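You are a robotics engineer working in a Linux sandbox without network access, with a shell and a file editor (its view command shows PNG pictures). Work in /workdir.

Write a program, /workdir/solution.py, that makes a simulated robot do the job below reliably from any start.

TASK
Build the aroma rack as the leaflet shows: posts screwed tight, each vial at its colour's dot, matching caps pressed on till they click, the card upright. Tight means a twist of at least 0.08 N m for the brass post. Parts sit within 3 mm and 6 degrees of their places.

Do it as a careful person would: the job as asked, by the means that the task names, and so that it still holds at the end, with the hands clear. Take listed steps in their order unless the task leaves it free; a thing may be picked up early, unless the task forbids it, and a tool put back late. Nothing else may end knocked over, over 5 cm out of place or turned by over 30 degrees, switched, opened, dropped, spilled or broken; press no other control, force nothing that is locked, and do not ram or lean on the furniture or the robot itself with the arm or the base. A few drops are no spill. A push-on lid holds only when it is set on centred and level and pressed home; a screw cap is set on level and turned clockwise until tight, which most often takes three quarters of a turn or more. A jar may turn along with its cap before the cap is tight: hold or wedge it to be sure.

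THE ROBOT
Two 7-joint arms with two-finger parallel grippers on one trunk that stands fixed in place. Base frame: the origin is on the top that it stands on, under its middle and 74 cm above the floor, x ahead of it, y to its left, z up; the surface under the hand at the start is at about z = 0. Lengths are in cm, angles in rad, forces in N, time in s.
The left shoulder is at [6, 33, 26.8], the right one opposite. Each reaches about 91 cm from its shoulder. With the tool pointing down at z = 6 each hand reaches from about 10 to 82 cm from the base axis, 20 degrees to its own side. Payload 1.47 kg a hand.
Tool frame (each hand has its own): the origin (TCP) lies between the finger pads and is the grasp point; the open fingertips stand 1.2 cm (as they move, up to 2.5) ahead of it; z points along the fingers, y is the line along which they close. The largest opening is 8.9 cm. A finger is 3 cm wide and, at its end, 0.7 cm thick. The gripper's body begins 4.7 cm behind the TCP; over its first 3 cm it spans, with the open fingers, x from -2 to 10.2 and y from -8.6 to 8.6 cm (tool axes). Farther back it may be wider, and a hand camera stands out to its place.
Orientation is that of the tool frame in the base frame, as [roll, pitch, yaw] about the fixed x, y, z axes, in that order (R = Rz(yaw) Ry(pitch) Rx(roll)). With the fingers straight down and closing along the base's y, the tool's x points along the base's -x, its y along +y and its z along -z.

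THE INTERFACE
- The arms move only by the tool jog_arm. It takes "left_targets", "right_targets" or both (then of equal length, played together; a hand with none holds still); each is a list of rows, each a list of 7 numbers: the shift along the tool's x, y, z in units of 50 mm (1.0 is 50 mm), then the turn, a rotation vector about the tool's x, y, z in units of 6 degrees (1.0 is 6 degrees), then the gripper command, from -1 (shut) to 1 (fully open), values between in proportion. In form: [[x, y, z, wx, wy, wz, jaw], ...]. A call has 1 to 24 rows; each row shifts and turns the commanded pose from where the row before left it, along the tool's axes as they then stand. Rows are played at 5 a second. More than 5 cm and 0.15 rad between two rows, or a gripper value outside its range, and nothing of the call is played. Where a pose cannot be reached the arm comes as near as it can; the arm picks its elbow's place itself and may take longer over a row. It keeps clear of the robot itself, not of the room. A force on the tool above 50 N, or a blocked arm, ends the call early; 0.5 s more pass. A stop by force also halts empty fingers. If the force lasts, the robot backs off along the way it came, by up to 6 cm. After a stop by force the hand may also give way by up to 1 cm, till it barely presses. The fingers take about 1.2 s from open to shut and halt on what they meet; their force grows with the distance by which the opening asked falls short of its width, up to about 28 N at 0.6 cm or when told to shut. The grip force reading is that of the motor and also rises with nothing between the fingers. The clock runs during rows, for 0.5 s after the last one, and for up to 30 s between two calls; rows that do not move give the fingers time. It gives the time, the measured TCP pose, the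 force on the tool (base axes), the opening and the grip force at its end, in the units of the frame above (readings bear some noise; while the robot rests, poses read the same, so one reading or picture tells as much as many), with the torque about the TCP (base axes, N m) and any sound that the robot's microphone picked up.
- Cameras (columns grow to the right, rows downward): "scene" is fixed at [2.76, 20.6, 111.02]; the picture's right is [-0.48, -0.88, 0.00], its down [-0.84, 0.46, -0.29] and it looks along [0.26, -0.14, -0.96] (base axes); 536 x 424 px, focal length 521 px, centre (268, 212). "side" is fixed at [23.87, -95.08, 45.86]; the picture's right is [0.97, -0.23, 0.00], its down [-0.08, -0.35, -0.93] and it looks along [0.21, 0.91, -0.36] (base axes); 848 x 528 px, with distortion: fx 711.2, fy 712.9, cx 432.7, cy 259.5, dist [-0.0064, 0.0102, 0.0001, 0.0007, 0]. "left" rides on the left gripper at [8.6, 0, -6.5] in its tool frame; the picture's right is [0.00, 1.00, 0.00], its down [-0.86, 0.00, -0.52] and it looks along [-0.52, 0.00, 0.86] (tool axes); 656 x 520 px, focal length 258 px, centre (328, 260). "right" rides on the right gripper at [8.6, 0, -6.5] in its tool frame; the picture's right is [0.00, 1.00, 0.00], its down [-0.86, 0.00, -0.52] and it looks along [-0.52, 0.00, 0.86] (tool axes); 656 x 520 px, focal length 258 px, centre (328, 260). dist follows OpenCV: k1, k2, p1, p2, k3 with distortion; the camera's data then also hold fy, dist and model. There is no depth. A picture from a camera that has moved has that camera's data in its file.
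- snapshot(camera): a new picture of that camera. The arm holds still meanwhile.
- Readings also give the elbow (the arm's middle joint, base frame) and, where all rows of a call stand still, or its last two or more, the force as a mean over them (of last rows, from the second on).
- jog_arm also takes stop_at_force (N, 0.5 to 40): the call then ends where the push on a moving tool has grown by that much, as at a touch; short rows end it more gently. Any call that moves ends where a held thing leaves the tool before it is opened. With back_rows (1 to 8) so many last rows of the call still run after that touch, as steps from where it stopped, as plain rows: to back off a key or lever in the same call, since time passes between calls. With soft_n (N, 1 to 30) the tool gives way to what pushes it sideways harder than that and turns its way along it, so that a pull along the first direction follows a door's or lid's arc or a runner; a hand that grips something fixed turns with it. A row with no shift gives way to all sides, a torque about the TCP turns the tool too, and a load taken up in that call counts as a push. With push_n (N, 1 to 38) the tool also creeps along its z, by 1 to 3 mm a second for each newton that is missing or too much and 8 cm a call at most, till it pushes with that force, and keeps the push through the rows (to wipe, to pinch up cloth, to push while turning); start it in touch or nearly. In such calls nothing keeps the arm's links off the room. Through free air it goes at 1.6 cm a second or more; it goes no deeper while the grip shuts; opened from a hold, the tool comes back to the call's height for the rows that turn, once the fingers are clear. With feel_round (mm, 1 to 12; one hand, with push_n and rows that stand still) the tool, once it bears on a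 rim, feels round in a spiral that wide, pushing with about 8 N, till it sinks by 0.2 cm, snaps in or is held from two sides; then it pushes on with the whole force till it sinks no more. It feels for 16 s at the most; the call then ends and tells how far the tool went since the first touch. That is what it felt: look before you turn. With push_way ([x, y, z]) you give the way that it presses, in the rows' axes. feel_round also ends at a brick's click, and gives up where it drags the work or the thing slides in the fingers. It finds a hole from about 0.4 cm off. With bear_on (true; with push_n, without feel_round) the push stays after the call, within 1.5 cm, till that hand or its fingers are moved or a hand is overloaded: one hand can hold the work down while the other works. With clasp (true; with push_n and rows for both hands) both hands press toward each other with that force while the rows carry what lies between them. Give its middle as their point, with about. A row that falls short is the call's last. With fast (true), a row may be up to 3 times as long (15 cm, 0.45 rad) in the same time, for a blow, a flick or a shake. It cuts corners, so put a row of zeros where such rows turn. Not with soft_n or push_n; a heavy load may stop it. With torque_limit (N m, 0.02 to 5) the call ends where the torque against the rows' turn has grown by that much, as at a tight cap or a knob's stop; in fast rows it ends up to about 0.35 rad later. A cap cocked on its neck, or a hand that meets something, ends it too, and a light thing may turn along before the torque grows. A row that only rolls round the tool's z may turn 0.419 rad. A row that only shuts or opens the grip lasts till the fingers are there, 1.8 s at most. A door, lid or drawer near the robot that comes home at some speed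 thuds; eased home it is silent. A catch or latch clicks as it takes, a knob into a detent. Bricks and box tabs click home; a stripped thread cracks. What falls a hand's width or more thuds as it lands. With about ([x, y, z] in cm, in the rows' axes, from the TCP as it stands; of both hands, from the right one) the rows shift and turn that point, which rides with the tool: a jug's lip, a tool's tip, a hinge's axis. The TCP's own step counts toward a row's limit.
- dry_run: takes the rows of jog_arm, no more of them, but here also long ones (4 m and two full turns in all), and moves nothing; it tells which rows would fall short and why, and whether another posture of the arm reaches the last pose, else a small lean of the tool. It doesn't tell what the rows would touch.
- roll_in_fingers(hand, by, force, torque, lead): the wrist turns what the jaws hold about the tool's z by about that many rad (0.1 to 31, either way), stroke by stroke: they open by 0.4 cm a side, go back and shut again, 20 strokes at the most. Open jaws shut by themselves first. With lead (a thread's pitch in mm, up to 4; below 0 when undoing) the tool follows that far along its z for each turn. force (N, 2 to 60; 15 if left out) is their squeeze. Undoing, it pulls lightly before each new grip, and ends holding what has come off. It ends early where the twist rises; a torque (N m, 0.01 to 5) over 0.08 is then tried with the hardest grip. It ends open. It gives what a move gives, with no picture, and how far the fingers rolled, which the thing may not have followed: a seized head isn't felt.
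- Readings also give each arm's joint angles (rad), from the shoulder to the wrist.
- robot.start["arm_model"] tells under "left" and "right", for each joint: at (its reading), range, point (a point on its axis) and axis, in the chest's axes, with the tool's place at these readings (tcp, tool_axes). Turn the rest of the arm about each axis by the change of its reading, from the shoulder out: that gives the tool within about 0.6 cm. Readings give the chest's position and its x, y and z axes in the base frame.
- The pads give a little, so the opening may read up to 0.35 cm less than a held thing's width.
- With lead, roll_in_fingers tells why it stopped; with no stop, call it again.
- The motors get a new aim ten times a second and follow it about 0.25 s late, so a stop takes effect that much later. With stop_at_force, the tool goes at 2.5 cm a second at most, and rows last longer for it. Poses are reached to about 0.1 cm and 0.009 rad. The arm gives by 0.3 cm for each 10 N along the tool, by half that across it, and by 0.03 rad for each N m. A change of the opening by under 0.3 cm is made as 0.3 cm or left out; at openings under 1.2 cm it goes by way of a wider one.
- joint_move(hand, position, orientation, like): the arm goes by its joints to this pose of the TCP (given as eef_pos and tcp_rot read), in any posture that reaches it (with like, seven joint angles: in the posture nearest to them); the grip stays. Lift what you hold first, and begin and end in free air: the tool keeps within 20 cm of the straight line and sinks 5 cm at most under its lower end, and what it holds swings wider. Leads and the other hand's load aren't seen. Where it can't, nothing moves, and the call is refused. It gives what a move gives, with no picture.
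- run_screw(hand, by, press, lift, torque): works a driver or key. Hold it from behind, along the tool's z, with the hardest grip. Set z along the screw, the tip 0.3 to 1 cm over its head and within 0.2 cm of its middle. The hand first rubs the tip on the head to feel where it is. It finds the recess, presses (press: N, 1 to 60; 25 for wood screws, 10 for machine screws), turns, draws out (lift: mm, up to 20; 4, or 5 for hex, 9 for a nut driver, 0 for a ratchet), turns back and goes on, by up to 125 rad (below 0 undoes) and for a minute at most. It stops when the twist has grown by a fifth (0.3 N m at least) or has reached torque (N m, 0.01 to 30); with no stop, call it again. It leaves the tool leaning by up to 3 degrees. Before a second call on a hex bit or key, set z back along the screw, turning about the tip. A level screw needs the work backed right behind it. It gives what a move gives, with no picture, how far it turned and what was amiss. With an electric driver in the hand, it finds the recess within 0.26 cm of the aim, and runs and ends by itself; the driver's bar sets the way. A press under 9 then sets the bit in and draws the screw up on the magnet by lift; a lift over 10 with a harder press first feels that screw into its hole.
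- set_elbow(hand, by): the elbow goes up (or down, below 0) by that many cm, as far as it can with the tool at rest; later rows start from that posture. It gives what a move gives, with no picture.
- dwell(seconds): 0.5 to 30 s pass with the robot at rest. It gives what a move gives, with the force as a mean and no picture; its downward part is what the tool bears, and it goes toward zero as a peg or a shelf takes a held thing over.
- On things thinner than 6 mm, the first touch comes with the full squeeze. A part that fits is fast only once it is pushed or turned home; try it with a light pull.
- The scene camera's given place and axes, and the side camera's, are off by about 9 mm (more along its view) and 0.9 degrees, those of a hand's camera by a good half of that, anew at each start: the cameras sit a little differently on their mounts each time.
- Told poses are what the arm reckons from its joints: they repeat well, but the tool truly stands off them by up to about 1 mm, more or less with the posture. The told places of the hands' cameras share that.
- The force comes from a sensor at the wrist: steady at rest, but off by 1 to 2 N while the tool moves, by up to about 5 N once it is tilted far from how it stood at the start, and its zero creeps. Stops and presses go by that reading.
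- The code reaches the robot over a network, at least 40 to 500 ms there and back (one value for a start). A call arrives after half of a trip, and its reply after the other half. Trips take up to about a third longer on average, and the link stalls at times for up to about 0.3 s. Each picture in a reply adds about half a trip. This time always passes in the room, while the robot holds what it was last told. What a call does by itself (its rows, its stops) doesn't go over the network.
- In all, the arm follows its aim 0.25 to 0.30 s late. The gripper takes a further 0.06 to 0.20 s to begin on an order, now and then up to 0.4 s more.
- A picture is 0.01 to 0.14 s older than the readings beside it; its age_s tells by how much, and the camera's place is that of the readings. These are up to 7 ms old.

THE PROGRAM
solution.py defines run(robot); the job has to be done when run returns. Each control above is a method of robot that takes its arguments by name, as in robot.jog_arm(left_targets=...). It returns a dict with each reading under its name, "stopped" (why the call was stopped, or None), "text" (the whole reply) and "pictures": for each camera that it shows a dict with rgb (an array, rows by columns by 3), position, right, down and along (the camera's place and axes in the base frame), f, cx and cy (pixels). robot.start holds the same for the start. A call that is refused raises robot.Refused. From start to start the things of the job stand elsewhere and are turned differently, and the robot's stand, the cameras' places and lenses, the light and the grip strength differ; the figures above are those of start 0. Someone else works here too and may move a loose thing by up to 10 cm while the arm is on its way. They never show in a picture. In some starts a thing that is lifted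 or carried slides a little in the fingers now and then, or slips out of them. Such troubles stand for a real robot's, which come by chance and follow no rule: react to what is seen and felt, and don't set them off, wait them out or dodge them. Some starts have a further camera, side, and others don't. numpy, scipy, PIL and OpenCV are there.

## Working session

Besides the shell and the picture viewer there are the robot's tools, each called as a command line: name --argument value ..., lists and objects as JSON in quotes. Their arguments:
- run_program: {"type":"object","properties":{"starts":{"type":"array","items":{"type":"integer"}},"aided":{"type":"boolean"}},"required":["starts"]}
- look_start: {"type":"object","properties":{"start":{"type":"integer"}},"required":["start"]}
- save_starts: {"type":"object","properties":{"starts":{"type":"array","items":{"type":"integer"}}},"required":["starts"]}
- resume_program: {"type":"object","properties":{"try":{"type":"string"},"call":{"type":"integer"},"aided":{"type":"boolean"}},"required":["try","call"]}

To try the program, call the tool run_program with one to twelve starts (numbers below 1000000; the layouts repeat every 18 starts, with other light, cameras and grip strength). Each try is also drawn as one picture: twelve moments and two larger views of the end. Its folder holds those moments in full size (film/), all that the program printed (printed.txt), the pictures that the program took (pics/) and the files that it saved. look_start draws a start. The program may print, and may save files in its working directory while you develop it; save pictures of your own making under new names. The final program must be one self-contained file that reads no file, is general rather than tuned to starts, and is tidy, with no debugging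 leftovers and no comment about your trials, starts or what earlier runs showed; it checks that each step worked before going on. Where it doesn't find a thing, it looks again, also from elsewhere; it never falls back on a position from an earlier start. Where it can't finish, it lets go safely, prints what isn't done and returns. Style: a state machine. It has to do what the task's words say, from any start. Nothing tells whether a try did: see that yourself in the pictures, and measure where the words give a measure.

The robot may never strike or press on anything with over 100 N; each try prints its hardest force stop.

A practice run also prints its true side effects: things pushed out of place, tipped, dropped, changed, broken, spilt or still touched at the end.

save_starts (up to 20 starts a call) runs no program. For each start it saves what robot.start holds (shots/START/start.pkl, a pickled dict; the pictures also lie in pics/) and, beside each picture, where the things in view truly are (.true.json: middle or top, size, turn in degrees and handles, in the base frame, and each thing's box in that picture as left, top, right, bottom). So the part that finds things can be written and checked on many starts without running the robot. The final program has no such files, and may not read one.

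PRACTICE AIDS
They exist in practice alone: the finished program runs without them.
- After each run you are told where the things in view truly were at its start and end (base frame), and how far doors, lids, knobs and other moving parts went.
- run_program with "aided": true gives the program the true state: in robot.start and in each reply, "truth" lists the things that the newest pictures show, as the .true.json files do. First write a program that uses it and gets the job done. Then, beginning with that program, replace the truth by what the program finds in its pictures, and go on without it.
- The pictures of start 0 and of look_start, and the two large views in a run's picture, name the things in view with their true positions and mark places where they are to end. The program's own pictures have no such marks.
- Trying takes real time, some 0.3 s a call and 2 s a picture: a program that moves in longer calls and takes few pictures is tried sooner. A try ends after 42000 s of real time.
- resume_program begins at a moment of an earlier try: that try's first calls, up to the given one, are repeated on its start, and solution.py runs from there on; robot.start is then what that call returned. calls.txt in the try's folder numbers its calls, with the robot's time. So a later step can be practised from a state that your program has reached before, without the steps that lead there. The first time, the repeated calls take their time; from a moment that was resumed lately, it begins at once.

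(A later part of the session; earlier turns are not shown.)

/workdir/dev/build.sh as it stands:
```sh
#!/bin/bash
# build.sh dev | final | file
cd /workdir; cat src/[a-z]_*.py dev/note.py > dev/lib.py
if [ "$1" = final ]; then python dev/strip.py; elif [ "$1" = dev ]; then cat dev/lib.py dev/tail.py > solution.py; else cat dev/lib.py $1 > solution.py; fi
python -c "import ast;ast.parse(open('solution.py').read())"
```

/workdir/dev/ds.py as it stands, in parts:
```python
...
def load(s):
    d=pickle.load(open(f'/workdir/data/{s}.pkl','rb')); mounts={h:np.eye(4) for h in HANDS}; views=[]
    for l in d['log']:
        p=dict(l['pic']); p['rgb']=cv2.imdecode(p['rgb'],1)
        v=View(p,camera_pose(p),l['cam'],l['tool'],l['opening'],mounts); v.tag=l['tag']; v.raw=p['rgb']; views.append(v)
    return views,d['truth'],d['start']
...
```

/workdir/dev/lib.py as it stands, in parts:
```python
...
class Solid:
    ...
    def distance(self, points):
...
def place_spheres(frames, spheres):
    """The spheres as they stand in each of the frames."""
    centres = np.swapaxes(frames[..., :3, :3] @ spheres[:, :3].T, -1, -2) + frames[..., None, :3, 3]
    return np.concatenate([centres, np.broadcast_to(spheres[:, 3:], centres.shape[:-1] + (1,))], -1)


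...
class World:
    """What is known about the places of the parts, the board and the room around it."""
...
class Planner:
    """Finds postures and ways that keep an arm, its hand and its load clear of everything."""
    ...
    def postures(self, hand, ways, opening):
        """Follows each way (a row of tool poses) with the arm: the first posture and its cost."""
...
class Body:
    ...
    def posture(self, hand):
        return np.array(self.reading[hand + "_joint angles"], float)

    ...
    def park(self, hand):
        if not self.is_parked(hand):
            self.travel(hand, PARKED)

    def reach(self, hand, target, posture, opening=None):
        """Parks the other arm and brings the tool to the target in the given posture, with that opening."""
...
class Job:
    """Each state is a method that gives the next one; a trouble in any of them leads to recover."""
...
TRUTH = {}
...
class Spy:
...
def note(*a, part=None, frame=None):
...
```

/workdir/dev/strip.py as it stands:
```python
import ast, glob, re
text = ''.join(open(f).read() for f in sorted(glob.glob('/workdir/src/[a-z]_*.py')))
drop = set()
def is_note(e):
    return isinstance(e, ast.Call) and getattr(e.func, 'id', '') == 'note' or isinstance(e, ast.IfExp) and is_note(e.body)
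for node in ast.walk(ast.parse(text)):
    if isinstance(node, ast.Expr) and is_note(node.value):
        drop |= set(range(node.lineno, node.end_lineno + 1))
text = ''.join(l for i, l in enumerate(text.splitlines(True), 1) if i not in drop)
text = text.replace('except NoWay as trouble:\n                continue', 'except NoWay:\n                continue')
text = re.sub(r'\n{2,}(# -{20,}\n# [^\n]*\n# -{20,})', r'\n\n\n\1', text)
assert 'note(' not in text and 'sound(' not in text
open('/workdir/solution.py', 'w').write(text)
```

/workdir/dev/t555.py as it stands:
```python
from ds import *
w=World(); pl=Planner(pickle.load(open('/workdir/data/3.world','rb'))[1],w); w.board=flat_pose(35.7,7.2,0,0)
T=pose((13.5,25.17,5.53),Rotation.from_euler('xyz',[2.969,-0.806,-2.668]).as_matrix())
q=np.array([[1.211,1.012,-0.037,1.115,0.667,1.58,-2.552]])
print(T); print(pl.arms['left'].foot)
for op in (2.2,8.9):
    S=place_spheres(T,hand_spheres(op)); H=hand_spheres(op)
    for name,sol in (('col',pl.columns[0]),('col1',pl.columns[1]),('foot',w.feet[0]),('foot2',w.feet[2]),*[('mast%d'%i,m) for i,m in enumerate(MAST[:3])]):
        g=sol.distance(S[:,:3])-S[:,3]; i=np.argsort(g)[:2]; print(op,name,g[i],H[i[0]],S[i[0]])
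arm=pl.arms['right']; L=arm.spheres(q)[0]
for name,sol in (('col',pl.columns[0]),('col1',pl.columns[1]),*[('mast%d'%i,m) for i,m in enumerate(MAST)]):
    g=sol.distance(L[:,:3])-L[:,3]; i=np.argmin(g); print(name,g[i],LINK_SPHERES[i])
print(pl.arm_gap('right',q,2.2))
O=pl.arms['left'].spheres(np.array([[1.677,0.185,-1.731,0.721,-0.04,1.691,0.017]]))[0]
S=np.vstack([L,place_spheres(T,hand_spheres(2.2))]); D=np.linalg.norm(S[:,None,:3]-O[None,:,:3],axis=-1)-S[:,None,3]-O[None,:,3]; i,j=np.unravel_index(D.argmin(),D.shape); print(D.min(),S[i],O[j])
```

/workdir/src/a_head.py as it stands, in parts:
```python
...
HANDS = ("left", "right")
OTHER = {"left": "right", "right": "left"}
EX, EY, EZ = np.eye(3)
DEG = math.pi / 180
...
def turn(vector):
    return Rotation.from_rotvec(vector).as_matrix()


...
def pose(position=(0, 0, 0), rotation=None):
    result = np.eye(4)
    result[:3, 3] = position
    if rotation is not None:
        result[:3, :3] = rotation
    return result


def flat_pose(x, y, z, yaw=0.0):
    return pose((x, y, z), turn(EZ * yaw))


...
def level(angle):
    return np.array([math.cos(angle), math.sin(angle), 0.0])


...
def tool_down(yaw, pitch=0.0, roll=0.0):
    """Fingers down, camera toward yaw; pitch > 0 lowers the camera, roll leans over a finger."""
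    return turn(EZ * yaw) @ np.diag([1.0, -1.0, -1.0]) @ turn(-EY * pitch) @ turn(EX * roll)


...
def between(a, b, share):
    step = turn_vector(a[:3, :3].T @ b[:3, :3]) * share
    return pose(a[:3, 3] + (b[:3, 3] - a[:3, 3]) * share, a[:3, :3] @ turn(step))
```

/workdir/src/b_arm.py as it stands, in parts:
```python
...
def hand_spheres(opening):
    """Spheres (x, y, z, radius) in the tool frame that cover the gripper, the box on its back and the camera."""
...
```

```bash
cd /workdir && cat src/j_hands.py
```

```text
# ---------------------------------------------------------------------------------------------
# Taking and setting down
# ---------------------------------------------------------------------------------------------

TOUCH = 5.0
# Fingers that shut from wider than this swing forward so far that they would ram the ground if they missed.
WIDE_GRIP = 5.0
# How far a held part may have moved: as the fingers shut, while they hold it, and once it has slid.
# The axes are those of the finger pads, with z downward.
SHUT_DOUBT = np.array([0.03, 0.03, 0.003, 0.003, 0.003, 0.003])
HELD_DOUBT = np.array([0.003, 0.003, 0.05, 0.001, 0.003, 0.001])
SLID_DOUBT = np.array([0.02, 0.003, 0.15, 0.001, 0.02, 0.001])
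SLIDES = [(slide, 0) for slide in (0.35, 0.8, 1.3, 1.9)]
SWINGS = [(0.2, swing * DEG) for swing in symmetric(2, 5, 9, 14, 20)]
# How each part may slide down and swing between the pads; a cap may also creep up, and the card is gauged by touch.
MISHAPS = {"base": SLIDES + SWINGS, "rail": SLIDES + SWINGS, "post": SLIDES, "vial": SLIDES,
           "cap": SLIDES + [(-0.5, 0)]}
# The offsets, along and across the pads, at which a part that has caught on a rim is lowered again; a card that
# is held by its edges only has to find the line of its slot.
FEELERS = [np.zeros(3)] + [radius * level((first + angle) * DEG) for radius, first in
                           ((0.1, 0), (0.2, 0), (0.2, 45), (0.3, 0)) for angle in (0, 180, 90, 270)]
EDGE_FEELERS = [0.065 * step * EX for step in symmetric(*range(8))]
HOLDER_DEPTHS = {"post": RING_HEIGHT, "vial": CUP_HEIGHT, "card": CARD_STAND[2]}


class Hands:
    """Takes a part, carries it and sets it down, looking and feeling at each step."""

    def __init__(self, body, eyes):
        self.body, self.eyes, self.world = body, eyes, eyes.world
        self.grips = GripPlanner(body.planner)
        self.part = self.carry = self.hand = self.origin = self.width = self.score = None

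    @property
    def is_holding(self):
        return self.hand is not None and self.body.load[self.hand] is not None

    @property
    def is_by_edges(self):
        return self.part.kind == "card" and self.carry.grip.width == CARD[0]

    def matched(self, frame, like):
        """The part's pose, turned about its own symmetry to be nearest to the other pose."""
        if self.part.kind in PAINTED:
            return pose(frame[:3, 3], align(like[:3, 2], frame[:3, 2]) @ like[:3, :3])
        return min(frame @ symmetries(self.part.kind), key=lambda option: gap(option, like)[1])

    def tool_for(self, frame):
        return frame @ inverse(self.body.load[self.hand][1])

    def held_pose(self):
        return self.body.tool(self.hand) @ self.body.load[self.hand][1]

    def height_over(self, frame):
        return self.held_pose()[2, 3] - frame[2, 3]

    def approach(self, part, carry):
        """Brings the open fingers down around the part, having looked again where it is."""
        body, eyes, hand, grip, way = self.body, self.eyes, carry.hand, carry.grip, carry.pick
        self.part, self.carry, self.hand = part, carry, hand
        cramped = body.planner.arm_gap(hand, way.posture[None], OPEN)[0] < 0
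        body.reach(hand, shifted(way.tool, way.rise * EZ), way.posture, grip.opening if cramped else OPEN)
        views = [eyes.snap(hand)]
        eyes.review(views, [part])
        if not eyes.confirm(part, views, SURE / 2 if part.kind in PAINTED else SURE):
            raise Lost(part, "is not at its place")
        tool = self.matched(part.pose, way.frame) @ grip.tool
        if self.grips.squeeze(part, tool[None], grip, 0.04)[0] == np.inf:
            raise Trouble(f"the {part.name} needs another grip")
        body.jaw[hand] = grip.opening
        body.go(hand, shifted(tool, way.rise * EZ), speed=6, settle=5)
        body.retreat[hand] = body.aim[hand]
        if not body.move(hand, tool, stop_at_force=TOUCH):
            note("touched", body.tool(hand)[:3, 3] - tool[:3, 3], sound(body))
            if not body.reading["stopped"] or gap(body.tool(hand), tool)[0] > 0.25:
                raise Lost(part, "could not be reached")
            body.go(hand, shifted(body.aim[hand], 0.08 * EZ))
        close = [eyes.snap(hand)]
        if eyes.in_view(part, close) > 0.25:
            if eyes.refit(part, close)[0] < SURE / 3 or not eyes.confirm(part, views + close, SURE / 2):
                raise Lost(part, "has left its place")
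        self.origin = self.matched(part.pose, way.frame)
        aside = (self.origin @ grip.tool - body.tool(hand))[:3, 3] * (1, 1, 0)
        if length(aside) > 0.05:
            body.go(hand, shifted(body.aim[hand], aside), stop_at_force=TOUCH)
        if self.is_by_edges:
            room = np.min(body.planner.hand_gaps(body.aim[hand][None], grip.width, [part]))
            body.move(hand, shifted(body.aim[hand], -np.clip(room, 0.15, 0.7) * EZ), speed=1, stop_at_force=TOUCH)
        body.heard = []

    def lift(self):
        """Shuts the fingers on the part and raises it clear of the things around.

        Where the arm gives way along the line of closing, the part stood off its supposed place by that much.
        """
        body, part, hand, grip = self.body, self.part, self.hand, self.carry.grip
        aimed = body.tool(hand)
        self.width = body.set_jaw(hand, grip.width - 1.1 if grip.width > WIDE_GRIP else 0.0)
        note("grip", self.width, body.reading[hand + "_grip_force"], body.force(hand))
        if not -min(0.45, grip.width / 2) < self.width - grip.width < 0.25:
            raise Lost(part, "is not between the fingers")
        given = (body.tool(hand) - aimed)[:3, 3] @ aimed[:3, 1]
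        self.origin = shifted(self.origin, given * aimed[:3, 1])
        body.load[hand], self.score = (part, inverse(body.tool(hand)) @ self.origin), 0.0
        self.check_load(SHUT_DOUBT)
        body.go(hand, shifted(body.aim[hand], 2.5 * EZ), speed=4, settle=0)
        body.back_off(hand)
        self.check_load()

    def feel_load(self):
        if self.body.opening(self.hand) < self.width - min(0.4, self.width / 2):
            self.part.last, self.part.pose = middle_of(self.part, self.held_pose()), None
            self.body.load[self.hand] = None
            raise Lost(self.part, "has slipped out of the fingers")

    def check_load(self, doubt=HELD_DOUBT):
        """Makes sure that the part is still held, and finds how it sits in the fingers; gives the view."""
        self.feel_load()
        part, in_hand = self.body.load[self.hand]
        view, hiders = self.eyes.snap(self.hand), self.world.things([part])
        across = view.tool[:3, 1]
        along = unit(np.cross(EZ, across))
        pinch = pose(apply(view.tool, 1.5 * EZ), np.column_stack([along, across, np.cross(along, across)]))

        def fitted(slide, swing, leeway):
            start = pinch @ pose(slide * EZ, turn(swing * EY)) @ inverse(pinch) @ view.tool @ in_hand
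            frame = fit(OUTLINES[part.kind], start, [view], leeway, NEAR, pinch, hiders)
            return merit(part, frame, [view], hiders), frame

        score, frame = fitted(0, 0, doubt)
        if score < min(0.55, self.score - 0.1) and part.kind in MISHAPS:
            best = max((fitted(*mishap, SLID_DOUBT) for mishap in MISHAPS[part.kind]), key=lambda option: option[0])
            score, frame = best if best[0] > score + 0.18 else (score, frame)
        found = inverse(view.tool) @ frame
        note("in hand", score, found[:3, 3] - in_hand[:3, 3],
             turn_vector(found[:3, :3] @ in_hand[:3, :3].T) / DEG, self.body.opening(self.hand), part=part, frame=frame)
        self.body.load[self.hand], part.pose, self.score = (part, found), frame, score
        return view

    def bring(self, way):
        """Carries the part to the top of the way down and gives a view from there."""
        body, hand = self.body, self.hand
        body.reach(hand, shifted(way.tool, way.rise * EZ), way.posture)
        body.rest()
        body.retreat[hand] = body.aim[hand]
        return self.check_load()

    def lower(self, frame, entry, home):
        """Lowers the part from over a rim that is entry above the pose until it bears less than home above it."""
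        body, hand = self.body, self.hand
        across = unit(body.tool(hand)[:3, 1] * (1, 1, 0))
        feelers = EDGE_FEELERS if self.is_by_edges else FEELERS
        for x, y, _ in feelers if entry else feelers[:1]:
            goal = shifted(self.tool_for(frame), x * np.cross(EZ, across) + y * across)
            for height, speed in ((entry + 0.5, 3), (-0.9, 1.5)):
                unhindered = body.move(hand, shifted(goal, height * EZ), speed=speed, stop_at_force=TOUCH)
                self.feel_load()
            if unhindered:
                raise Trouble(f"the {self.part.name} finds nothing to rest on")
            note("lowered", (round(float(x), 2), round(float(y), 2)), body.tool(hand)[:3, 3] - goal[:3, 3], body.force(hand), sound(body))
            if self.height_over(frame) > home:
                self.check_load()
            if self.height_over(frame) < home:
                return
            body.go(hand, shifted(body.aim[hand], max(0.3, entry + 0.6 - self.height_over(frame)) * EZ), speed=3)
        raise Trouble(f"the {self.part.name} does not go down to its place")

    def gauge(self, frame):
        """Feels how far down the part hangs by setting it on flat ground, where it has the given pose."""
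        body, hand = self.body, self.hand
        above = shifted(self.tool_for(frame), self.height_over(frame) * EZ)
        if body.move(hand, above, shifted(self.tool_for(frame), -1.0 * EZ), stop_at_force=TOUCH):
            self.feel_load()
            raise Trouble(f"the {self.part.name} does not touch down")
        note("gauged", self.height_over(frame), sound(body))
        body.load[hand] = self.part, inverse(body.tool(hand)) @ shifted(self.held_pose(), -self.height_over(frame) * EZ)

    def release(self, frame):
        self.body.set_jaw(self.hand, self.carry.grip.opening)
        self.body.load[self.hand] = None
        self.body.take_aim(self.hand)
        self.world.place(self.part, frame)

    def set_down(self, way, frame, entry=0.0):
        """Carries the held part to a free place, lowers it until it bears and lets go."""
        hand, part = self.hand, self.part
        self.eyes.review([self.bring(way)], [part])
        self.lower(frame, entry, 0.8)
        self.release(frame)
        self.body.back_off(hand)
        if not self.eyes.confirm(part, [self.eyes.snap(hand)]):
            raise Lost(part, "did not stay where it was set")

    def put_back(self):
        """Sets the held part down where it was taken from."""
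        self.feel_load()
        entry = 0.0 if is_lying(self.origin) else HOLDER_DEPTHS.get(self.part.kind, 0.0)
        self.set_down(self.carry.pick, self.origin, entry)

    def put_aside(self):
        """Lowers the held part where the hand is until it bears on something, and lets go."""
        body, hand = self.body, self.hand
        if body.retreat[hand] is None:
            body.retreat[hand] = body.aim[hand]
        body.move(hand, shifted(body.aim[hand], -self.held_pose()[2, 3] * EZ), stop_at_force=TOUCH)
        self.release(self.held_pose())
        self.part.doubted = True

    def poise(self, part, stroke, aside=0.0):
        """Brings the shut fingertips over the start of a stroke and looks whether the part is still there."""
        body, hand, way = self.body, stroke.hand, stroke.pick
        self.part, self.carry, self.hand = part, stroke, hand
        body.reach(hand, shifted(way.tool, way.rise * EZ + aside), way.posture, 0.0)
        if not self.eyes.confirm(part, [self.eyes.snap(hand)], SURE / 2) or gap(part.pose, way.frame)[0] > 0.6:
            raise Lost(part, "is not at its place")
        body.retreat[hand] = body.aim[hand]

    def roll(self, part, stroke):
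        """Lays the shut fingertips lightly on a round part and draws them back, so that it rolls along."""
        body, hand, start = self.body, stroke.hand, stroke.pick.tool
        way, inward = unit((stroke.place.frame - stroke.pick.frame)[:3, 3]), start[:3, 2]
        self.poise(part, stroke, STEP_BACK * way)
        part.doubted = True
        body.go(hand, shifted(start, -0.6 * inward), stop_at_force=TOUCH)
        if body.move(hand, shifted(start, 0.4 * inward), speed=0.4, stop_at_force=TOUCH / 2):
            raise Lost(part, "is not under the fingertips")
        note("laid on", (body.tool(hand) - start)[:3, 3] @ inward, body.force(hand), sound(body))
        pressed = shifted(body.aim[hand], 0.3 * inward)
        end = shifted(pressed, (stroke.place.tool - start)[:3, 3])
        body.move(hand, pressed, pressed, end, shifted(end, 2.0 * (way + EZ)), speed=5)
        part.pose = stroke.place.frame
        body.back_off(hand)

    def slide(self, part, stroke):
        """Slides the part along with the shut fingertips; it has to be looked at afresh afterward.

        The card's edge is so low that the fingertips first have to feel where the ground is.
        """
        body, hand, way = self.body, stroke.hand, stroke.pick
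        self.poise(part, stroke)
        if not body.move(hand, way.tool, stop_at_force=TOUCH) and gap(body.tool(hand), way.tool)[0] > 0.25:
            raise Lost(part, "could not be reached")
        if part.kind == "card" and body.planner.hand_gaps(way.tool[None], 0.0)[0][0] < 0.35:
            body.move(hand, shifted(body.aim[hand], -0.7 * EZ), speed=1, stop_at_force=TOUCH / 2)
            note("ground", (body.tool(hand) - way.tool)[:3, 3], body.force(hand), sound(body))
            body.go(hand, shifted(body.aim[hand], 0.1 * EZ), speed=1)
        shift = (stroke.place.tool - way.tool)[:3, 3]
        body.move(hand, shifted(body.aim[hand], shift), speed=2, stop_at_force=TOUCH)
        share = (body.tool(hand) - way.tool)[:3, 3] @ shift / (shift @ shift)
        note("pushed", share, (body.tool(hand) - way.tool)[:3, 3], body.force(hand), sound(body))
        part.pose, part.doubted = between(way.frame, stroke.place.frame, share), True
        body.go(hand, shifted(body.aim[hand], -0.5 * unit(shift)), speed=4)
        body.back_off(hand)

    def withdraw(self):
        """Opens an empty hand that is down among the things and lifts it clear."""
        if self.hand is not None and self.body.retreat[self.hand] is not None:
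            self.body.set_jaw(self.hand, self.carry.grip.opening)
            self.body.back_off(self.hand)
```

```bash
cd /workdir && python - <<'E'
import pickle
d=pickle.load(open('runs/027_start3/dry.pkl','rb'))
print(len(d))
for x in d[:60]: print(x['hand'],x['b'],x['cam'],x['lean'],x['text'][:230].replace('\n',' | '))
E
cat dev/tail.py | head -80; cat dev/ds.py | head -40
```

```text
32
right -55 90 20 right hand would fall short: row 10, 11, 12, 13, 14, 15, 16, 17, 18, 19, 20, 21, 22 (row 10: the arm would meet the robot's body; short by 0.6 cm and 0.0 rad; no clear posture reaches the last pose from here)
right -55 90 30 right hand would fall short: row 12, 13, 14, 15, 16, 17, 18, 19, 20, 21, 22 (row 12: the arm would meet the robot's body; short by 0.6 cm and 0.0 rad; no clear posture reaches the last pose from here)
right -55 90 45 right hand would fall short: row 14, 15, 16, 17, 18, 19, 20, 21, 22 (row 14: the arm would meet the robot's body; short by 0.5 cm and 0.0 rad; no clear posture reaches the last pose from here)
right -55 90 60 right hand would fall short: row 13, 14, 15, 16, 17, 18, 19, 20, 21, 22 (row 13: the arm would meet the robot's body; short by 0.5 cm and 0.0 rad; no clear posture reaches the last pose from here)
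right -55 180 20 right hand would fall short: row 5, 6, 7, 8, 9, 10, 11, 12, 13, 14, 15, 16, 17, 18, 19, 20, 21, 22 (row 5: the arm would meet the robot's body; short by 0.3 cm and 0.0 rad; no clear posture reaches the last pose from here)
right -55 180 30 right hand would fall short: row 10, 11, 12, 13, 14, 15, 16, 17, 18, 19, 20, 21, 22 (row 10: the arm would meet the robot's body; short by 0.6 cm and 0.0 rad; no clear posture reaches the last pose from here)
right -55 180 45 right hand would fall short: row 15, 16, 17, 18, 19, 20, 21, 22 (row 15: the arm would meet the robot's body; short by 0.5 cm and 0.0 rad; no clear posture reaches the last pose from here)
right -55 180 60 right hand would fall short: row 14, 15, 16, 17, 18, 19, 20, 21, 22 (row 14: the arm would meet the robot's body; short by 0.4 cm and 0.0 rad; no clear posture reaches the last pose from here)
left -55 90 20 left hand would fall short: row 9, 10, 11, 12, 13, 14, 15, 16, 17, 18, 19, 20, 21, 22 (row 9: joint 4 at its end (1 is at the shoulder); short by 0.3 cm and 0.0 rad; no clear posture reaches the last pose from here)
left -55 90 30 left hand would fall short: row 12, 13, 14, 15, 16, 17, 18, 19, 20, 21, 22 (row 12: the arm would meet the robot's body; short by 0.6 cm and 0.0 rad; no clear posture reaches the last pose from here)
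left -55 90 45 left hand would fall short: row 14, 15, 16, 17, 18, 19, 20, 21, 22 (row 14: the arm would meet the robot's body; short by 0.6 cm and 0.0 rad; no clear posture reaches the last pose from here)
left -55 90 60 left hand would fall short: row 13, 14, 15, 16, 17, 18, 19, 20, 21, 22 (row 13: the arm would meet the robot's body; short by 0.6 cm and 0.0 rad; no clear posture reaches the last pose from here)
left -55 -90 20 left hand would fall short: row 9, 10, 11, 12, 13, 14, 15, 16, 17, 18, 19, 20, 21, 22 (row 9: joint 4 at its end (1 is at the shoulder); short by 0.4 cm and 0.0 rad; no clear posture reaches the last pose from here)
left -55 -90 30 left hand would fall short: row 12, 13, 14, 15, 16, 17, 18, 19, 20, 21, 22 (row 12: the arm would meet the robot's body; short by 0.6 cm and 0.0 rad; no clear posture reaches the last pose from here)
left -55 -90 45 left hand would fall short: row 14, 15, 16, 17, 18, 19, 20, 21, 22 (row 14: the arm would meet the robot's body; short by 0.6 cm and 0.0 rad; no clear posture reaches the last pose from here)
left -55 -90 60 left hand would fall short: row 13, 14, 15, 16, 17, 18, 19, 20, 21, 22 (row 13: the arm would meet the robot's body; short by 0.5 cm and 0.0 rad; no clear posture reaches the last pose from here)
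left -55 180 20 left hand would fall short: row 5, 6, 7, 8, 9, 10, 11, 12, 13, 14, 15, 16, 17, 18, 19, 20, 21, 22 (row 5: the arm would meet the robot's body; short by 0.3 cm and 0.0 rad; no clear posture reaches the last pose from here)
left -55 180 30 left hand would fall short: row 10, 11, 12, 13, 14, 15, 16, 17, 18, 19, 20, 21, 22 (row 10: the arm would meet the robot's body; short by 0.6 cm and 0.0 rad; no clear posture reaches the last pose from here)
left -55 180 45 left hand would fall short: row 15, 16, 17, 18, 19, 20, 21, 22 (row 15: the arm would meet the robot's body; short by 0.5 cm and 0.0 rad; no clear posture reaches the last pose from here)
left -55 180 60 left hand would fall short: row 14, 15, 16, 17, 18, 19, 20, 21, 22 (row 14: the arm would meet the robot's body; short by 0.4 cm and 0.0 rad; no clear posture reaches the last pose from here)
left -80 90 20 left hand would fall short: row 11, 12, 13, 14, 15, 16, 17, 18, 19, 20, 21, 22 (row 11: the arm would meet the robot's body; short by 0.5 cm and 0.0 rad; no clear posture reaches the last pose from here)
left -80 90 30 left hand would fall short: row 13, 14, 15, 16, 17, 18, 19, 20, 21, 22 (row 13: the arm would meet the robot's body; short by 0.4 cm and 0.0 rad; no clear posture reaches the last pose from here)
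left -80 90 45 left hand would fall short: row 15, 16, 17, 18, 19, 20, 21, 22 (row 15: the arm would meet the robot's body; short by 0.3 cm and 0.0 rad; no clear posture reaches the last pose from here)
left -80 90 60 left hand would fall short: row 14, 15, 16, 17, 18, 19, 20, 21, 22 (row 14: the arm would meet the robot's body; short by 0.3 cm and 0.0 rad; no clear posture reaches the last pose from here)
left -80 -90 20 left hand would fall short: row 11, 12, 13, 14, 15, 16, 17, 18, 19, 20, 21, 22 (row 11: the arm would meet the robot's body; short by 0.5 cm and 0.0 rad; no clear posture reaches the last pose from here)
left -80 -90 30 left hand would fall short: row 13, 14, 15, 16, 17, 18, 19, 20, 21, 22 (row 13: the arm would meet the robot's body; short by 0.4 cm and 0.0 rad; no clear posture reaches the last pose from here)
left -80 -90 45 left hand would fall short: row 15, 16, 17, 18, 19, 20, 21, 22 (row 15: the arm would meet the robot's body; short by 0.3 cm and 0.0 rad; no clear posture reaches the last pose from here)
left -80 -90 60 left hand would fall short: row 14, 15, 16, 17, 18, 19, 20, 21, 22 (row 14: the arm would meet the robot's body; short by 0.3 cm and 0.0 rad; no clear posture reaches the last pose from here)
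left -80 180 20 left hand would fall short: row 5, 6, 7, 8, 9, 10, 11, 12, 13, 14, 15, 16, 17, 18, 19, 20, 21, 22 (row 5: the arm would meet the robot's body; short by 0.4 cm and 0.0 rad; no clear posture reaches the last pose from here)
left -80 180 30 left hand would fall short: row 10, 11, 12, 13, 14, 15, 16, 17, 18, 19, 20, 21, 22 (row 10: the arm would meet the robot's body; short by 0.5 cm and 0.0 rad; no clear posture reaches the last pose from here)
left -80 180 45 left hand would fall short: row 16, 17, 18, 19, 20, 21, 22 (row 16: the arm would meet the robot's body; short by 0.5 cm and 0.0 rad; no clear posture reaches the last pose from here)
left -80 180 60 left hand would fall short: row 16, 17, 18, 19, 20, 21, 22 (row 16: the arm would meet the robot's body; short by 0.7 cm and 0.0 rad; no clear posture reaches the last pose from here)

def run(robot):
    job = Job(Spy(robot)); TRUTH['eyes'] = job.eyes
    job.run(); note('END')
import sys,pickle,time; sys.path.insert(0,'/workdir/dev')
from lib import *
from viz import tile
np.set_printoptions(precision=2,suppress=True,linewidth=220)
ALL=list(range(18))+[108,115]
def load(s):
    d=pickle.load(open(f'/workdir/data/{s}.pkl','rb')); mounts={h:np.eye(4) for h in HANDS}; views=[]
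    for l in d['log']:
        p=dict(l['pic']); p['rgb']=cv2.imdecode(p['rgb'],1)
        v=View(p,camera_pose(p),l['cam'],l['tool'],l['opening'],mounts); v.tag=l['tag']; v.raw=p['rgb']; views.append(v)
    return views,d['truth'],d['start']
def get(truth,name): return [t for t in truth if name in t['name']]
def draw(v,items,scale=2,crop=None,hiders=()):
    im=cv2.resize(np.ascontiguousarray(v.raw[:,:,::-1]),None,fx=scale,fy=scale,interpolation=cv2.INTER_CUBIC)
    allp=[]
    for o,f in items:
        P,T=o.seen(f,v,hiders)
        for u in v.project(P):
            allp.append(u); cv2.circle(im,tuple(np.round(((u+0.5)*scale-0.5)*16).astype(int)),14,(0,255,0),-1,cv2.LINE_AA,4)
    if crop is not None:
        c=(v.project(np.array(crop[0],float))+0.5)*scale
        im=cv2.getRectSubPix(im,(crop[1],crop[1] if len(crop)<3 else crop[2]),tuple(map(float,np.round(c))))
    return im
def vortho(v,frame,xr,yr,res=0.02,grid=1):
    import viz
    return viz.ortho(v.raw,frame[:3,3],frame[:3,0],frame[:3,1],xr,yr,res,grid,pr=v.project)
def loadcal(s):
    views,truth,start=load(s); m,F=pickle.load(open(f'/workdir/data/{s}.cal','rb')); views[0].mounts.update(m)
    w=World(); b=get(truth,'board')[0]; w.board=flat_pose(*b['centre'][:2],0,(b['yaw']+90)*DEG); w.base.pose=F
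    return views,truth,w,start
import glob
def states(run):
    d=sorted(glob.glob('/workdir/runs/'+run+'*'))[0]; out={}
    with open(d+'/state.pkl','rb') as f:
        while True:
            try: s=pickle.load(f)
            except EOFError: break
            out[s['n']]=s
    return out
def view_of(s,mounts=None):
```

```bash
cd /workdir && ls runs | grep -E "074|075" ; ls runs/074_start555 | head; sed -n 170,260p runs/074_start555/calls.txt | cut -c1-260; cat runs/074_start555/printed.txt | tail -5
```

```text
074_start551
074_start552
074_start553
074_start555
074_start556
074_start557
074_start563
074_start565
074_start572
074_start582
075_start555
calls.txt
film
film.png
pics
printed.txt
solution.py
170 348.5 s jog_arm
171 350.9 s jog_arm
172 351.2 s snapshot
173 356.2 s joint_move
174 357.5 s dwell
175 358.0 s snapshot
176 360.9 s jog_arm
177 361.2 s snapshot
178 362.7 s jog_arm
179 364.7 s jog_arm
180 428.0 s roll_in_fingers
181 463.1 s roll_in_fingers
182 464.5 s jog_arm
183 468.8 s jog_arm
184 470.6 s jog_arm
185 470.9 s snapshot
186 472.5 s joint_move
187 475.0 s joint_move
188 477.1 s jog_arm
189 477.5 s snapshot
190 480.1 s joint_move
191 482.7 s joint_move
192 484.0 s jog_arm
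193 484.3 s snapshot
194 493.0 s jog_arm
195 494.5 s joint_move
196 495.8 s jog_arm
197 496.0 s snapshot
198 498.3 s jog_arm
199 500.6 s jog_arm
200 501.8 s jog_arm
201 503.5 s jog_arm
202 506.6 s joint_move
203 508.7 s joint_move
204 510.9 s jog_arm
205 511.3 s snapshot
206 513.9 s joint_move
207 516.4 s joint_move
208 517.6 s jog_arm
209 517.9 s snapshot
210 521.0 s joint_move
211 523.1 s joint_move
212 524.3 s jog_arm
213 524.6 s snapshot
214 527.2 s joint_move
215 529.7 s joint_move
216 530.9 s jog_arm
217 531.2 s snapshot
218 540.4 s joint_move
219 542.7 s joint_move
220 545.7 s jog_arm
221 548.2 s joint_move
222 550.5 s joint_move
223 551.8 s jog_arm
224 552.1 s snapshot
225 554.3 s jog_arm
226 557.0 s jog_arm
227 558.2 s jog_arm
228 559.9 s jog_arm
229 562.4 s joint_move
230 564.7 s joint_move
231 567.7 s joint_move
232 570.7 s joint_move
233 571.9 s jog_arm
234 572.2 s snapshot
235 575.6 s joint_move
236 579.9 s joint_move
237 581.2 s jog_arm
238 581.5 s snapshot
239 585.6 s joint_move
240 588.4 s joint_move
241 589.6 s jog_arm
242 590.0 s snapshot
243 593.2 s joint_move
244 596.7 s joint_move
245 598.0 s jog_arm
246 598.3 s snapshot
247 612.3 s joint_move
248 614.7 s joint_move
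249 617.0 s joint_move
250 619.3 s joint_move
251 620.6 s jog_arm
252 620.8 s snapshot
253 623.1 s jog_arm
254 625.7 s jog_arm
255 627.0 s jog_arm
256 628.7 s jog_arm
257 631.2 s joint_move
258 633.5 s joint_move
259 635.7 s joint_move
260 637.8 s joint_move
Not done (the post 2 could not be fitted): post 2, rail, red vial, yellow vial, green vial, purple vial, black vial, red cap, yellow cap, green cap, purple cap, black cap, card.
```

```bash
cd /workdir/dev && cat > t556.py <<'E'
from ds import *
import re
w=World(); pl=Planner(pickle.load(open('/workdir/data/3.world','rb'))[1],w); w.board=flat_pose(35.7,7.2,0,0)
d=pickle.load(open('/workdir/runs/027_start3/dry.pkl','rb'))
print(pl.arms['left'].foot)
for x in d:
    if 'body' not in x['text']: continue
    row=int(re.search(r'\(row (\d+)',x['text']).group(1))
    out=[]
    for r in (row-1,row):
        T=x['poses'][r]
        H=hand_spheres(1.0); S=place_spheres(T,H)
        g=pl.columns[0].distance(S[:,:3])-S[:,3]; i=np.argmin(g)
        old=np.vstack([H[H[:,3]>0.6],(0,0,1,1.8)]); So=place_spheres(T,old)
        out.append((round(g[i],2),H[i].round(1).tolist(),round(S[i,2],1),round((pl.columns[0].distance(So[:,:3])-So[:,3]).min(),2)))
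    print(x['hand'],x['b'],x['cam'],x['lean'],row,out)
E
python t556.py; python t555.py
```

```text
[ 6. 33.  0.]
right -55 90 20 10 [(np.float64(2.98), [0.0, -4.4, -4.7, 1.1], np.float64(8.4), np.float64(2.98)), (np.float64(2.48), [0.0, -4.4, -4.7, 1.1], np.float64(8.4), np.float64(2.48))]
right -55 90 30 12 [(np.float64(3.05), [0.0, -4.4, -4.7, 1.1], np.float64(8.8), np.float64(3.05)), (np.float64(2.55), [0.0, -4.4, -4.7, 1.1], np.float64(8.8), np.float64(2.55))]
right -55 90 45 14 [(np.float64(2.17), [0.0, -0.8, 2.1, 0.3], np.float64(1.6), np.float64(2.09)), (np.float64(1.67), [0.0, -0.8, 2.1, 0.3], np.float64(1.6), np.float64(1.59))]
right -55 90 60 13 [(np.float64(2.5), [0.0, -0.8, 2.1, 0.3], np.float64(2.1), np.float64(2.43)), (np.float64(2.0), [0.0, -0.8, 2.1, 0.3], np.float64(2.1), np.float64(1.93))]
right -55 180 20 5 [(np.float64(1.31), [8.8, -0.6, -6.9, 1.9], np.float64(12.0), np.float64(1.31)), (np.float64(0.81), [8.8, -0.6, -6.9, 1.9], np.float64(12.0), np.float64(0.81))]
right -55 180 30 10 [(np.float64(0.55), [8.8, -0.6, -6.9, 1.9], np.float64(12.9), np.float64(0.55)), (np.float64(0.06), [8.8, -0.6, -6.9, 1.9], np.float64(12.9), np.float64(0.06))]
right -55 180 45 15 [(np.float64(0.88), [8.8, -0.6, -6.9, 1.9], np.float64(13.6), np.float64(0.88)), (np.float64(0.38), [8.8, -0.6, -6.9, 1.9], np.float64(13.6), np.float64(0.38))]
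right -55 180 60 14 [(np.float64(1.75), [1.4, 0.6, 2.4, 0.0], np.float64(2.5), np.float64(1.93)), (np.float64(1.25), [1.4, 0.6, 2.4, 0.0], np.float64(2.5), np.float64(1.43))]
left -55 90 30 12 [(np.float64(3.05), [0.0, -4.4, -4.7, 1.1], np.float64(8.8), np.float64(3.05)), (np.float64(2.55), [0.0, -4.4, -4.7, 1.1], np.float64(8.8), np.float64(2.55))]
left -55 90 45 14 [(np.float64(2.17), [0.0, -0.8, 2.1, 0.3], np.float64(1.6), np.float64(2.09)), (np.float64(1.67), [0.0, -0.8, 2.1, 0.3], np.float64(1.6), np.float64(1.59))]
left -55 90 60 13 [(np.float64(2.5), [0.0, -0.8, 2.1, 0.3], np.float64(2.1), np.float64(2.43)), (np.float64(2.0), [0.0, -0.8, 2.1, 0.3], np.float64(2.1), np.float64(1.93))]
left -55 -90 30 12 [(np.float64(3.05), [0.0, 4.4, -4.7, 1.1], np.float64(8.8), np.float64(3.05)), (np.float64(2.55), [0.0, 4.4, -4.7, 1.1], np.float64(8.8), np.float64(2.55))]
left -55 -90 45 14 [(np.float64(2.17), [0.0, 0.8, 2.1, 0.3], np.float64(1.6), np.float64(2.09)), (np.float64(1.67), [0.0, 0.8, 2.1, 0.3], np.float64(1.6), np.float64(1.59))]
left -55 -90 60 13 [(np.float64(2.5), [0.0, 0.8, 2.1, 0.3], np.float64(2.1), np.float64(2.43)), (np.float64(2.0), [0.0, 0.8, 2.1, 0.3], np.float64(2.1), np.float64(1.93))]
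left -55 180 20 5 [(np.float64(1.31), [8.8, -0.6, -6.9, 1.9], np.float64(12.0), np.float64(1.31)), (np.float64(0.81), [8.8, -0.6, -6.9, 1.9], np.float64(12.0), np.float64(0.81))]
left -55 180 30 10 [(np.float64(0.55), [8.8, -0.6, -6.9, 1.9], np.float64(12.9), np.float64(0.55)), (np.float64(0.06), [8.8, -0.6, -6.9, 1.9], np.float64(12.9), np.float64(0.06))]
left -55 180 45 15 [(np.float64(0.88), [8.8, -0.6, -6.9, 1.9], np.float64(13.6), np.float64(0.88)), (np.float64(0.38), [8.8, -0.6, -6.9, 1.9], np.float64(13.6), np.float64(0.38))]
left -55 180 60 14 [(np.float64(1.75), [1.4, 0.6, 2.4, 0.0], np.float64(2.5), np.float64(1.93)), (np.float64(1.25), [1.4, 0.6, 2.4, 0.0], np.float64(2.5), np.float64(1.43))]
left -80 90 20 11 [(np.float64(2.48), [0.0, -4.4, -4.7, 1.1], np.float64(8.4), np.float64(2.48)), (np.float64(1.98), [0.0, -4.4, -4.7, 1.1], np.float64(8.4), np.float64(1.98))]
left -80 90 30 13 [(np.float64(2.55), [0.0, -4.4, -4.7, 1.1], np.float64(8.8), np.float64(2.55)), (np.float64(2.05), [0.0, -4.4, -4.7, 1.1], np.float64(8.8), np.float64(2.05))]
left -80 90 45 15 [(np.float64(1.67), [0.0, -0.8, 2.1, 0.3], np.float64(1.6), np.float64(1.59)), (np.float64(1.17), [0.0, -0.8, 2.1, 0.3], np.float64(1.6), np.float64(1.09))]
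left -80 90 60 14 [(np.float64(2.0), [0.0, -0.8, 2.1, 0.3], np.float64(2.1), np.float64(1.93)), (np.float64(1.5), [0.0, -0.8, 2.1, 0.3], np.float64(2.1), np.float64(1.43))]
left -80 -90 20 11 [(np.float64(2.48), [0.0, 4.4, -4.7, 1.1], np.float64(8.4), np.float64(2.48)), (np.float64(1.98), [0.0, 4.4, -4.7, 1.1], np.float64(8.4), np.float64(1.98))]
left -80 -90 30 13 [(np.float64(2.55), [0.0, 4.4, -4.7, 1.1], np.float64(8.8), np.float64(2.55)), (np.float64(2.05), [0.0, 4.4, -4.7, 1.1], np.float64(8.8), np.float64(2.05))]
left -80 -90 45 15 [(np.float64(1.67), [0.0, 0.8, 2.1, 0.3], np.float64(1.6), np.float64(1.59)), (np.float64(1.17), [0.0, 0.8, 2.1, 0.3], np.float64(1.6), np.float64(1.09))]
left -80 -90 60 14 [(np.float64(2.0), [0.0, 0.8, 2.1, 0.3], np.float64(2.1), np.float64(1.93)), (np.float64(1.5), [0.0, 0.8, 2.1, 0.3], np.float64(2.1), np.float64(1.43))]
left -80 180 20 5 [(np.float64(1.31), [8.8, -0.6, -6.9, 1.9], np.float64(12.0), np.float64(1.31)), (np.float64(0.81), [8.8, -0.6, -6.9, 1.9], np.float64(12.0), np.float64(0.81))]
left -80 180 30 10 [(np.float64(0.55), [8.8, -0.6, -6.9, 1.9], np.float64(12.9), np.float64(0.55)), (np.float64(0.06), [8.8, -0.6, -6.9, 1.9], np.float64(12.9), np.float64(0.06))]
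left -80 180 45 16 [(np.float64(0.38), [8.8, 0.6, -6.9, 1.9], np.float64(13.6), np.float64(0.38)), (np.float64(-0.12), [8.8, 0.6, -6.9, 1.9], np.float64(13.6), np.float64(-0.12))]
left -80 180 60 16 [(np.float64(0.75), [1.4, 0.6, 2.4, 0.0], np.float64(2.5), np.float64(0.93)), (np.float64(0.25), [1.4, 0.6, 2.4, 0.0], np.float64(2.5), np.float64(0.43))]
[[-0.62 -0.34 -0.71 13.5 ]
 [-0.32  0.93 -0.17 25.17]
 [ 0.72  0.12 -0.68  5.53]
 [ 0.    0.    0.    1.  ]]
[ 6. 33.  0.]
2.2 col [3.23 3.37] [1.4  2.2  0.84 0.15] [11.3  26.64  6.23  0.15]
2.2 col1 [49.67 49.74] [ 8.8 -0.6 -6.9  1.9] [13.19 23.01 16.51  1.9 ]
2.2 foot [2.68 2.85] [-1.45  1.7   2.44  0.05] [12.09 26.8   3.02  0.05]
2.2 foot2 [48.6  48.98] [ 0.   -5.   -4.71  1.1 ] [18.55 21.31  8.15  1.1 ]
2.2 mast0 [20.18 20.37] [ 1.45 -1.7   2.44  0.05] [11.45 22.71  4.71  0.05]
2.2 mast1 [21.18 21.35] [ 1.45 -1.7   2.44  0.05] [11.45 22.71  4.71  0.05]
2.2 mast2 [18.98 19.96] [ 8.8 -0.6 -6.9  1.9] [13.19 23.01 16.51  1.9 ]
8.9 col [0.61 0.76] [1.45 5.05 1.13 0.05] [10.09 29.23  6.4   0.05]
8.9 col1 [47.44 47.84] [ 0.   -8.35 -6.02  1.1 ] [20.61 18.41  8.64  1.1 ]
8.9 foot [2.83 2.86] [-1.45  4.5   1.13  0.05] [12.06 29.63  4.25  0.05]
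8.9 foot2 [46.4  46.72] [ 0.   -8.35 -6.02  1.1 ] [20.61 18.41  8.64  1.1 ]
8.9 mast0 [18.73 18.91] [ 1.45 -5.05  1.13  0.05] [13.51 19.81  5.2   0.05]
8.9 mast1 [19.73 19.91] [ 1.45 -5.05  1.13  0.05] [13.51 19.81  5.2   0.05]
8.9 mast2 [18.1  18.13] [ 1.45 -5.05  1.13  0.05] [13.51 19.81  5.2   0.05]
col 11.367506433980509 [  6.  -10.1   0.   97.5   4.2]
col1 -4.9 [ 1.   0.   0.5 20.   4.9]
mast0 26.50032344245044 [ 2.   0.   9.  38.5  5. ]
mast1 23.22708976950195 [ 2.   0.   9.  38.5  5. ]
mast2 21.316950429640187 [ 2.   0.   9.  38.5  5. ]
mast3 14.372143280761758 [ 2.   0.   9.  38.5  5. ]
mast4 28.263357085238393 [ 3.   1.5 -0.5 50.5  4.8]
[0.73]
5.186767530388352 [12.78 24.13 16.66  1.9 ] [ 5.5  33.05 20.    4.9 ]
```

```bash
cd /workdir && cat > dev/p21.py <<'E'

def run(robot):
    job = Job(Spy(robot)); TRUTH['eyes'] = job.eyes; body = job.body; pl = body.planner
    out = []; rng = np.random.default_rng(1)
    job.world.board = flat_pose(30.7, 2.2, 0)
    for hand, side, bearings in (('right', 'left', (-45, -75)), ('left', 'right', (45, 75)), ('left', 'left', (-20,))):
        body.park(OTHER[hand])
        col = pl.arms[side].foot
        for b in bearings:
            d = level(b * DEG)
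            for cam in (0, 60, 120, 180, 240, 300):
                R0 = tool_down((b + cam) * DEG)
                R = turn(np.cross(EZ, d) * 30 * DEG) @ R0
                t = pose(col + 24 * d + 26 * EZ, R)
                low = pose(col + 20 * d + 7 * EZ, R)
                q, c = pl.postures(hand, np.array([[t, between(t, low, .33), between(t, low, .66), low]]), 1.0)
                if c[0] == np.inf: note('no posture', hand, b, cam); continue
                try: body.reach(hand, t, q[0], 2.0)
                except Trouble as e: note('T', e); continue
                for k in range(14):
                    bb = b + rng.uniform(-15, 15); dd = level(bb * DEG)
                    lean = rng.uniform(0, 65); ld = level((bb + rng.uniform(-70, 70)) * DEG)
                    Rk = turn(np.cross(EZ, ld) * lean * DEG) @ tool_down((bb + cam + rng.uniform(-30, 30)) * DEG)
                    z = rng.uniform(1.5, 9)
                    rs = np.linspace(17, 6.5, 22)
                    ps = [body.aim[hand], pose(col + 21 * dd + (z + 2) * EZ, Rk)] + [pose(col + r * dd + z * EZ, Rk) for r in rs]
                    for jaw in ((2.0, 8.9) if k < 2 else (2.0,)):
                        body.jaw[hand] = jaw
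                        rows = [body.row(hand, a, b_) for a, b_ in zip(ps, ps[1:])]
                        body.jaw[hand] = 2.0
                        try: r = robot.dry_run(**{hand + '_targets': rows}); txt = r['text']
                        except robot.Refused as e: txt = 'REF ' + str(e)
                        out.append(dict(hand=hand, side=side, jaw=jaw, poses=ps, text=txt, q={h: body.posture(h) for h in HANDS}))
                note(hand, b, cam, txt[-200:])
                pickle.dump(out, open('dry.pkl', 'wb'))
E
dev/build.sh dev/p21.py
```

```text
(no output)
```

run_program --starts '[3]'

```text
start 3: the program ran to its end; ended at 181 s after 510 calls; force stops 0; side effects: none; picture: runs/076_start3/film.png
truly, at the start (base frame, cm): aroma rack base middle [20.4, 2.2, 2.6], turned -90.0 degrees; holed rail middle [33.0, -1.2, 1.4], turned 85.0 degrees; cherry vial middle [28.2, 27.2, 5.8], turned -90.0 degrees; lemon vial middle [25.2, 34.2, 5.8], turned -90.0 degrees; mint vial middle [35.2, 27.2, 5.8], turned -90.0 degrees; violet vial middle [18.2, 34.2, 5.8], turned -90.0 degrees; pepper vial middle [32.2, 34.2, 5.8], turned -90.0 degrees; key card middle [40.2, -25.8, 5.4], turned -90.0 degrees; brass post middle [12.8, 24.7, 1.1], turned -145.0 degrees; brass post middle [21.3, -19.5, 1.7], turned 150.0 degrees; red vial cap middle [25.2, -29.8, 1.8], turned -90.0 degrees; yellow vial cap middle [26.1, -21.6, 1.8], turned -93.0 degrees; green vial cap middle [30.4, -33.8, 1.8], turned 11.0 degrees; purple vial cap middle [32.6, -26.1, 1.8], turned -67.0 degrees; black vial cap middle [18.2, -29.8, 1.8], turned -90.0 degrees; beige work board middle [30.7, 2.2, 1.6], turned -90.0 degrees
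truly, at the end (base frame, cm): aroma rack base middle [20.4, 2.2, 2.6], turned -90.0 degrees; holed rail middle [33.0, -1.2, 1.4], turned 85.0 degrees; cherry vial middle [28.2, 27.2, 5.8], turned -90.0 degrees; lemon vial middle [25.2, 34.2, 5.8], turned -90.0 degrees; mint vial middle [35.2, 27.2, 5.8], turned -90.0 degrees; violet vial middle [18.2, 34.2, 5.8], turned -90.0 degrees; pepper vial middle [32.2, 34.2, 5.8], turned -90.0 degrees; key card middle [40.2, -25.8, 5.4], turned -90.0 degrees; brass post middle [12.8, 24.7, 1.1], turned -145.0 degrees; brass post middle [21.3, -19.5, 1.7], turned 150.0 degrees; red vial cap middle [25.2, -29.8, 1.8], turned -90.0 degrees; yellow vial cap middle [26.1, -21.6, 1.8], turned -93.0 degrees; green vial cap middle [30.4, -33.8, 1.8], turned 11.0 degrees; purple vial cap middle [32.6, -26.1, 1.8], turned -67.0 degrees; black vial cap middle [18.2, -29.8, 1.8], turned -90.0 degrees; beige work board middle [30.7, 2.2, 1.6], turned -90.0 degrees
```

```bash
cd /workdir && cp data/final_072.py solution.py && ls -d runs/076* && cut -c1-260 runs/076*/printed.txt | tail -40
```

```text
runs/076_start3
```

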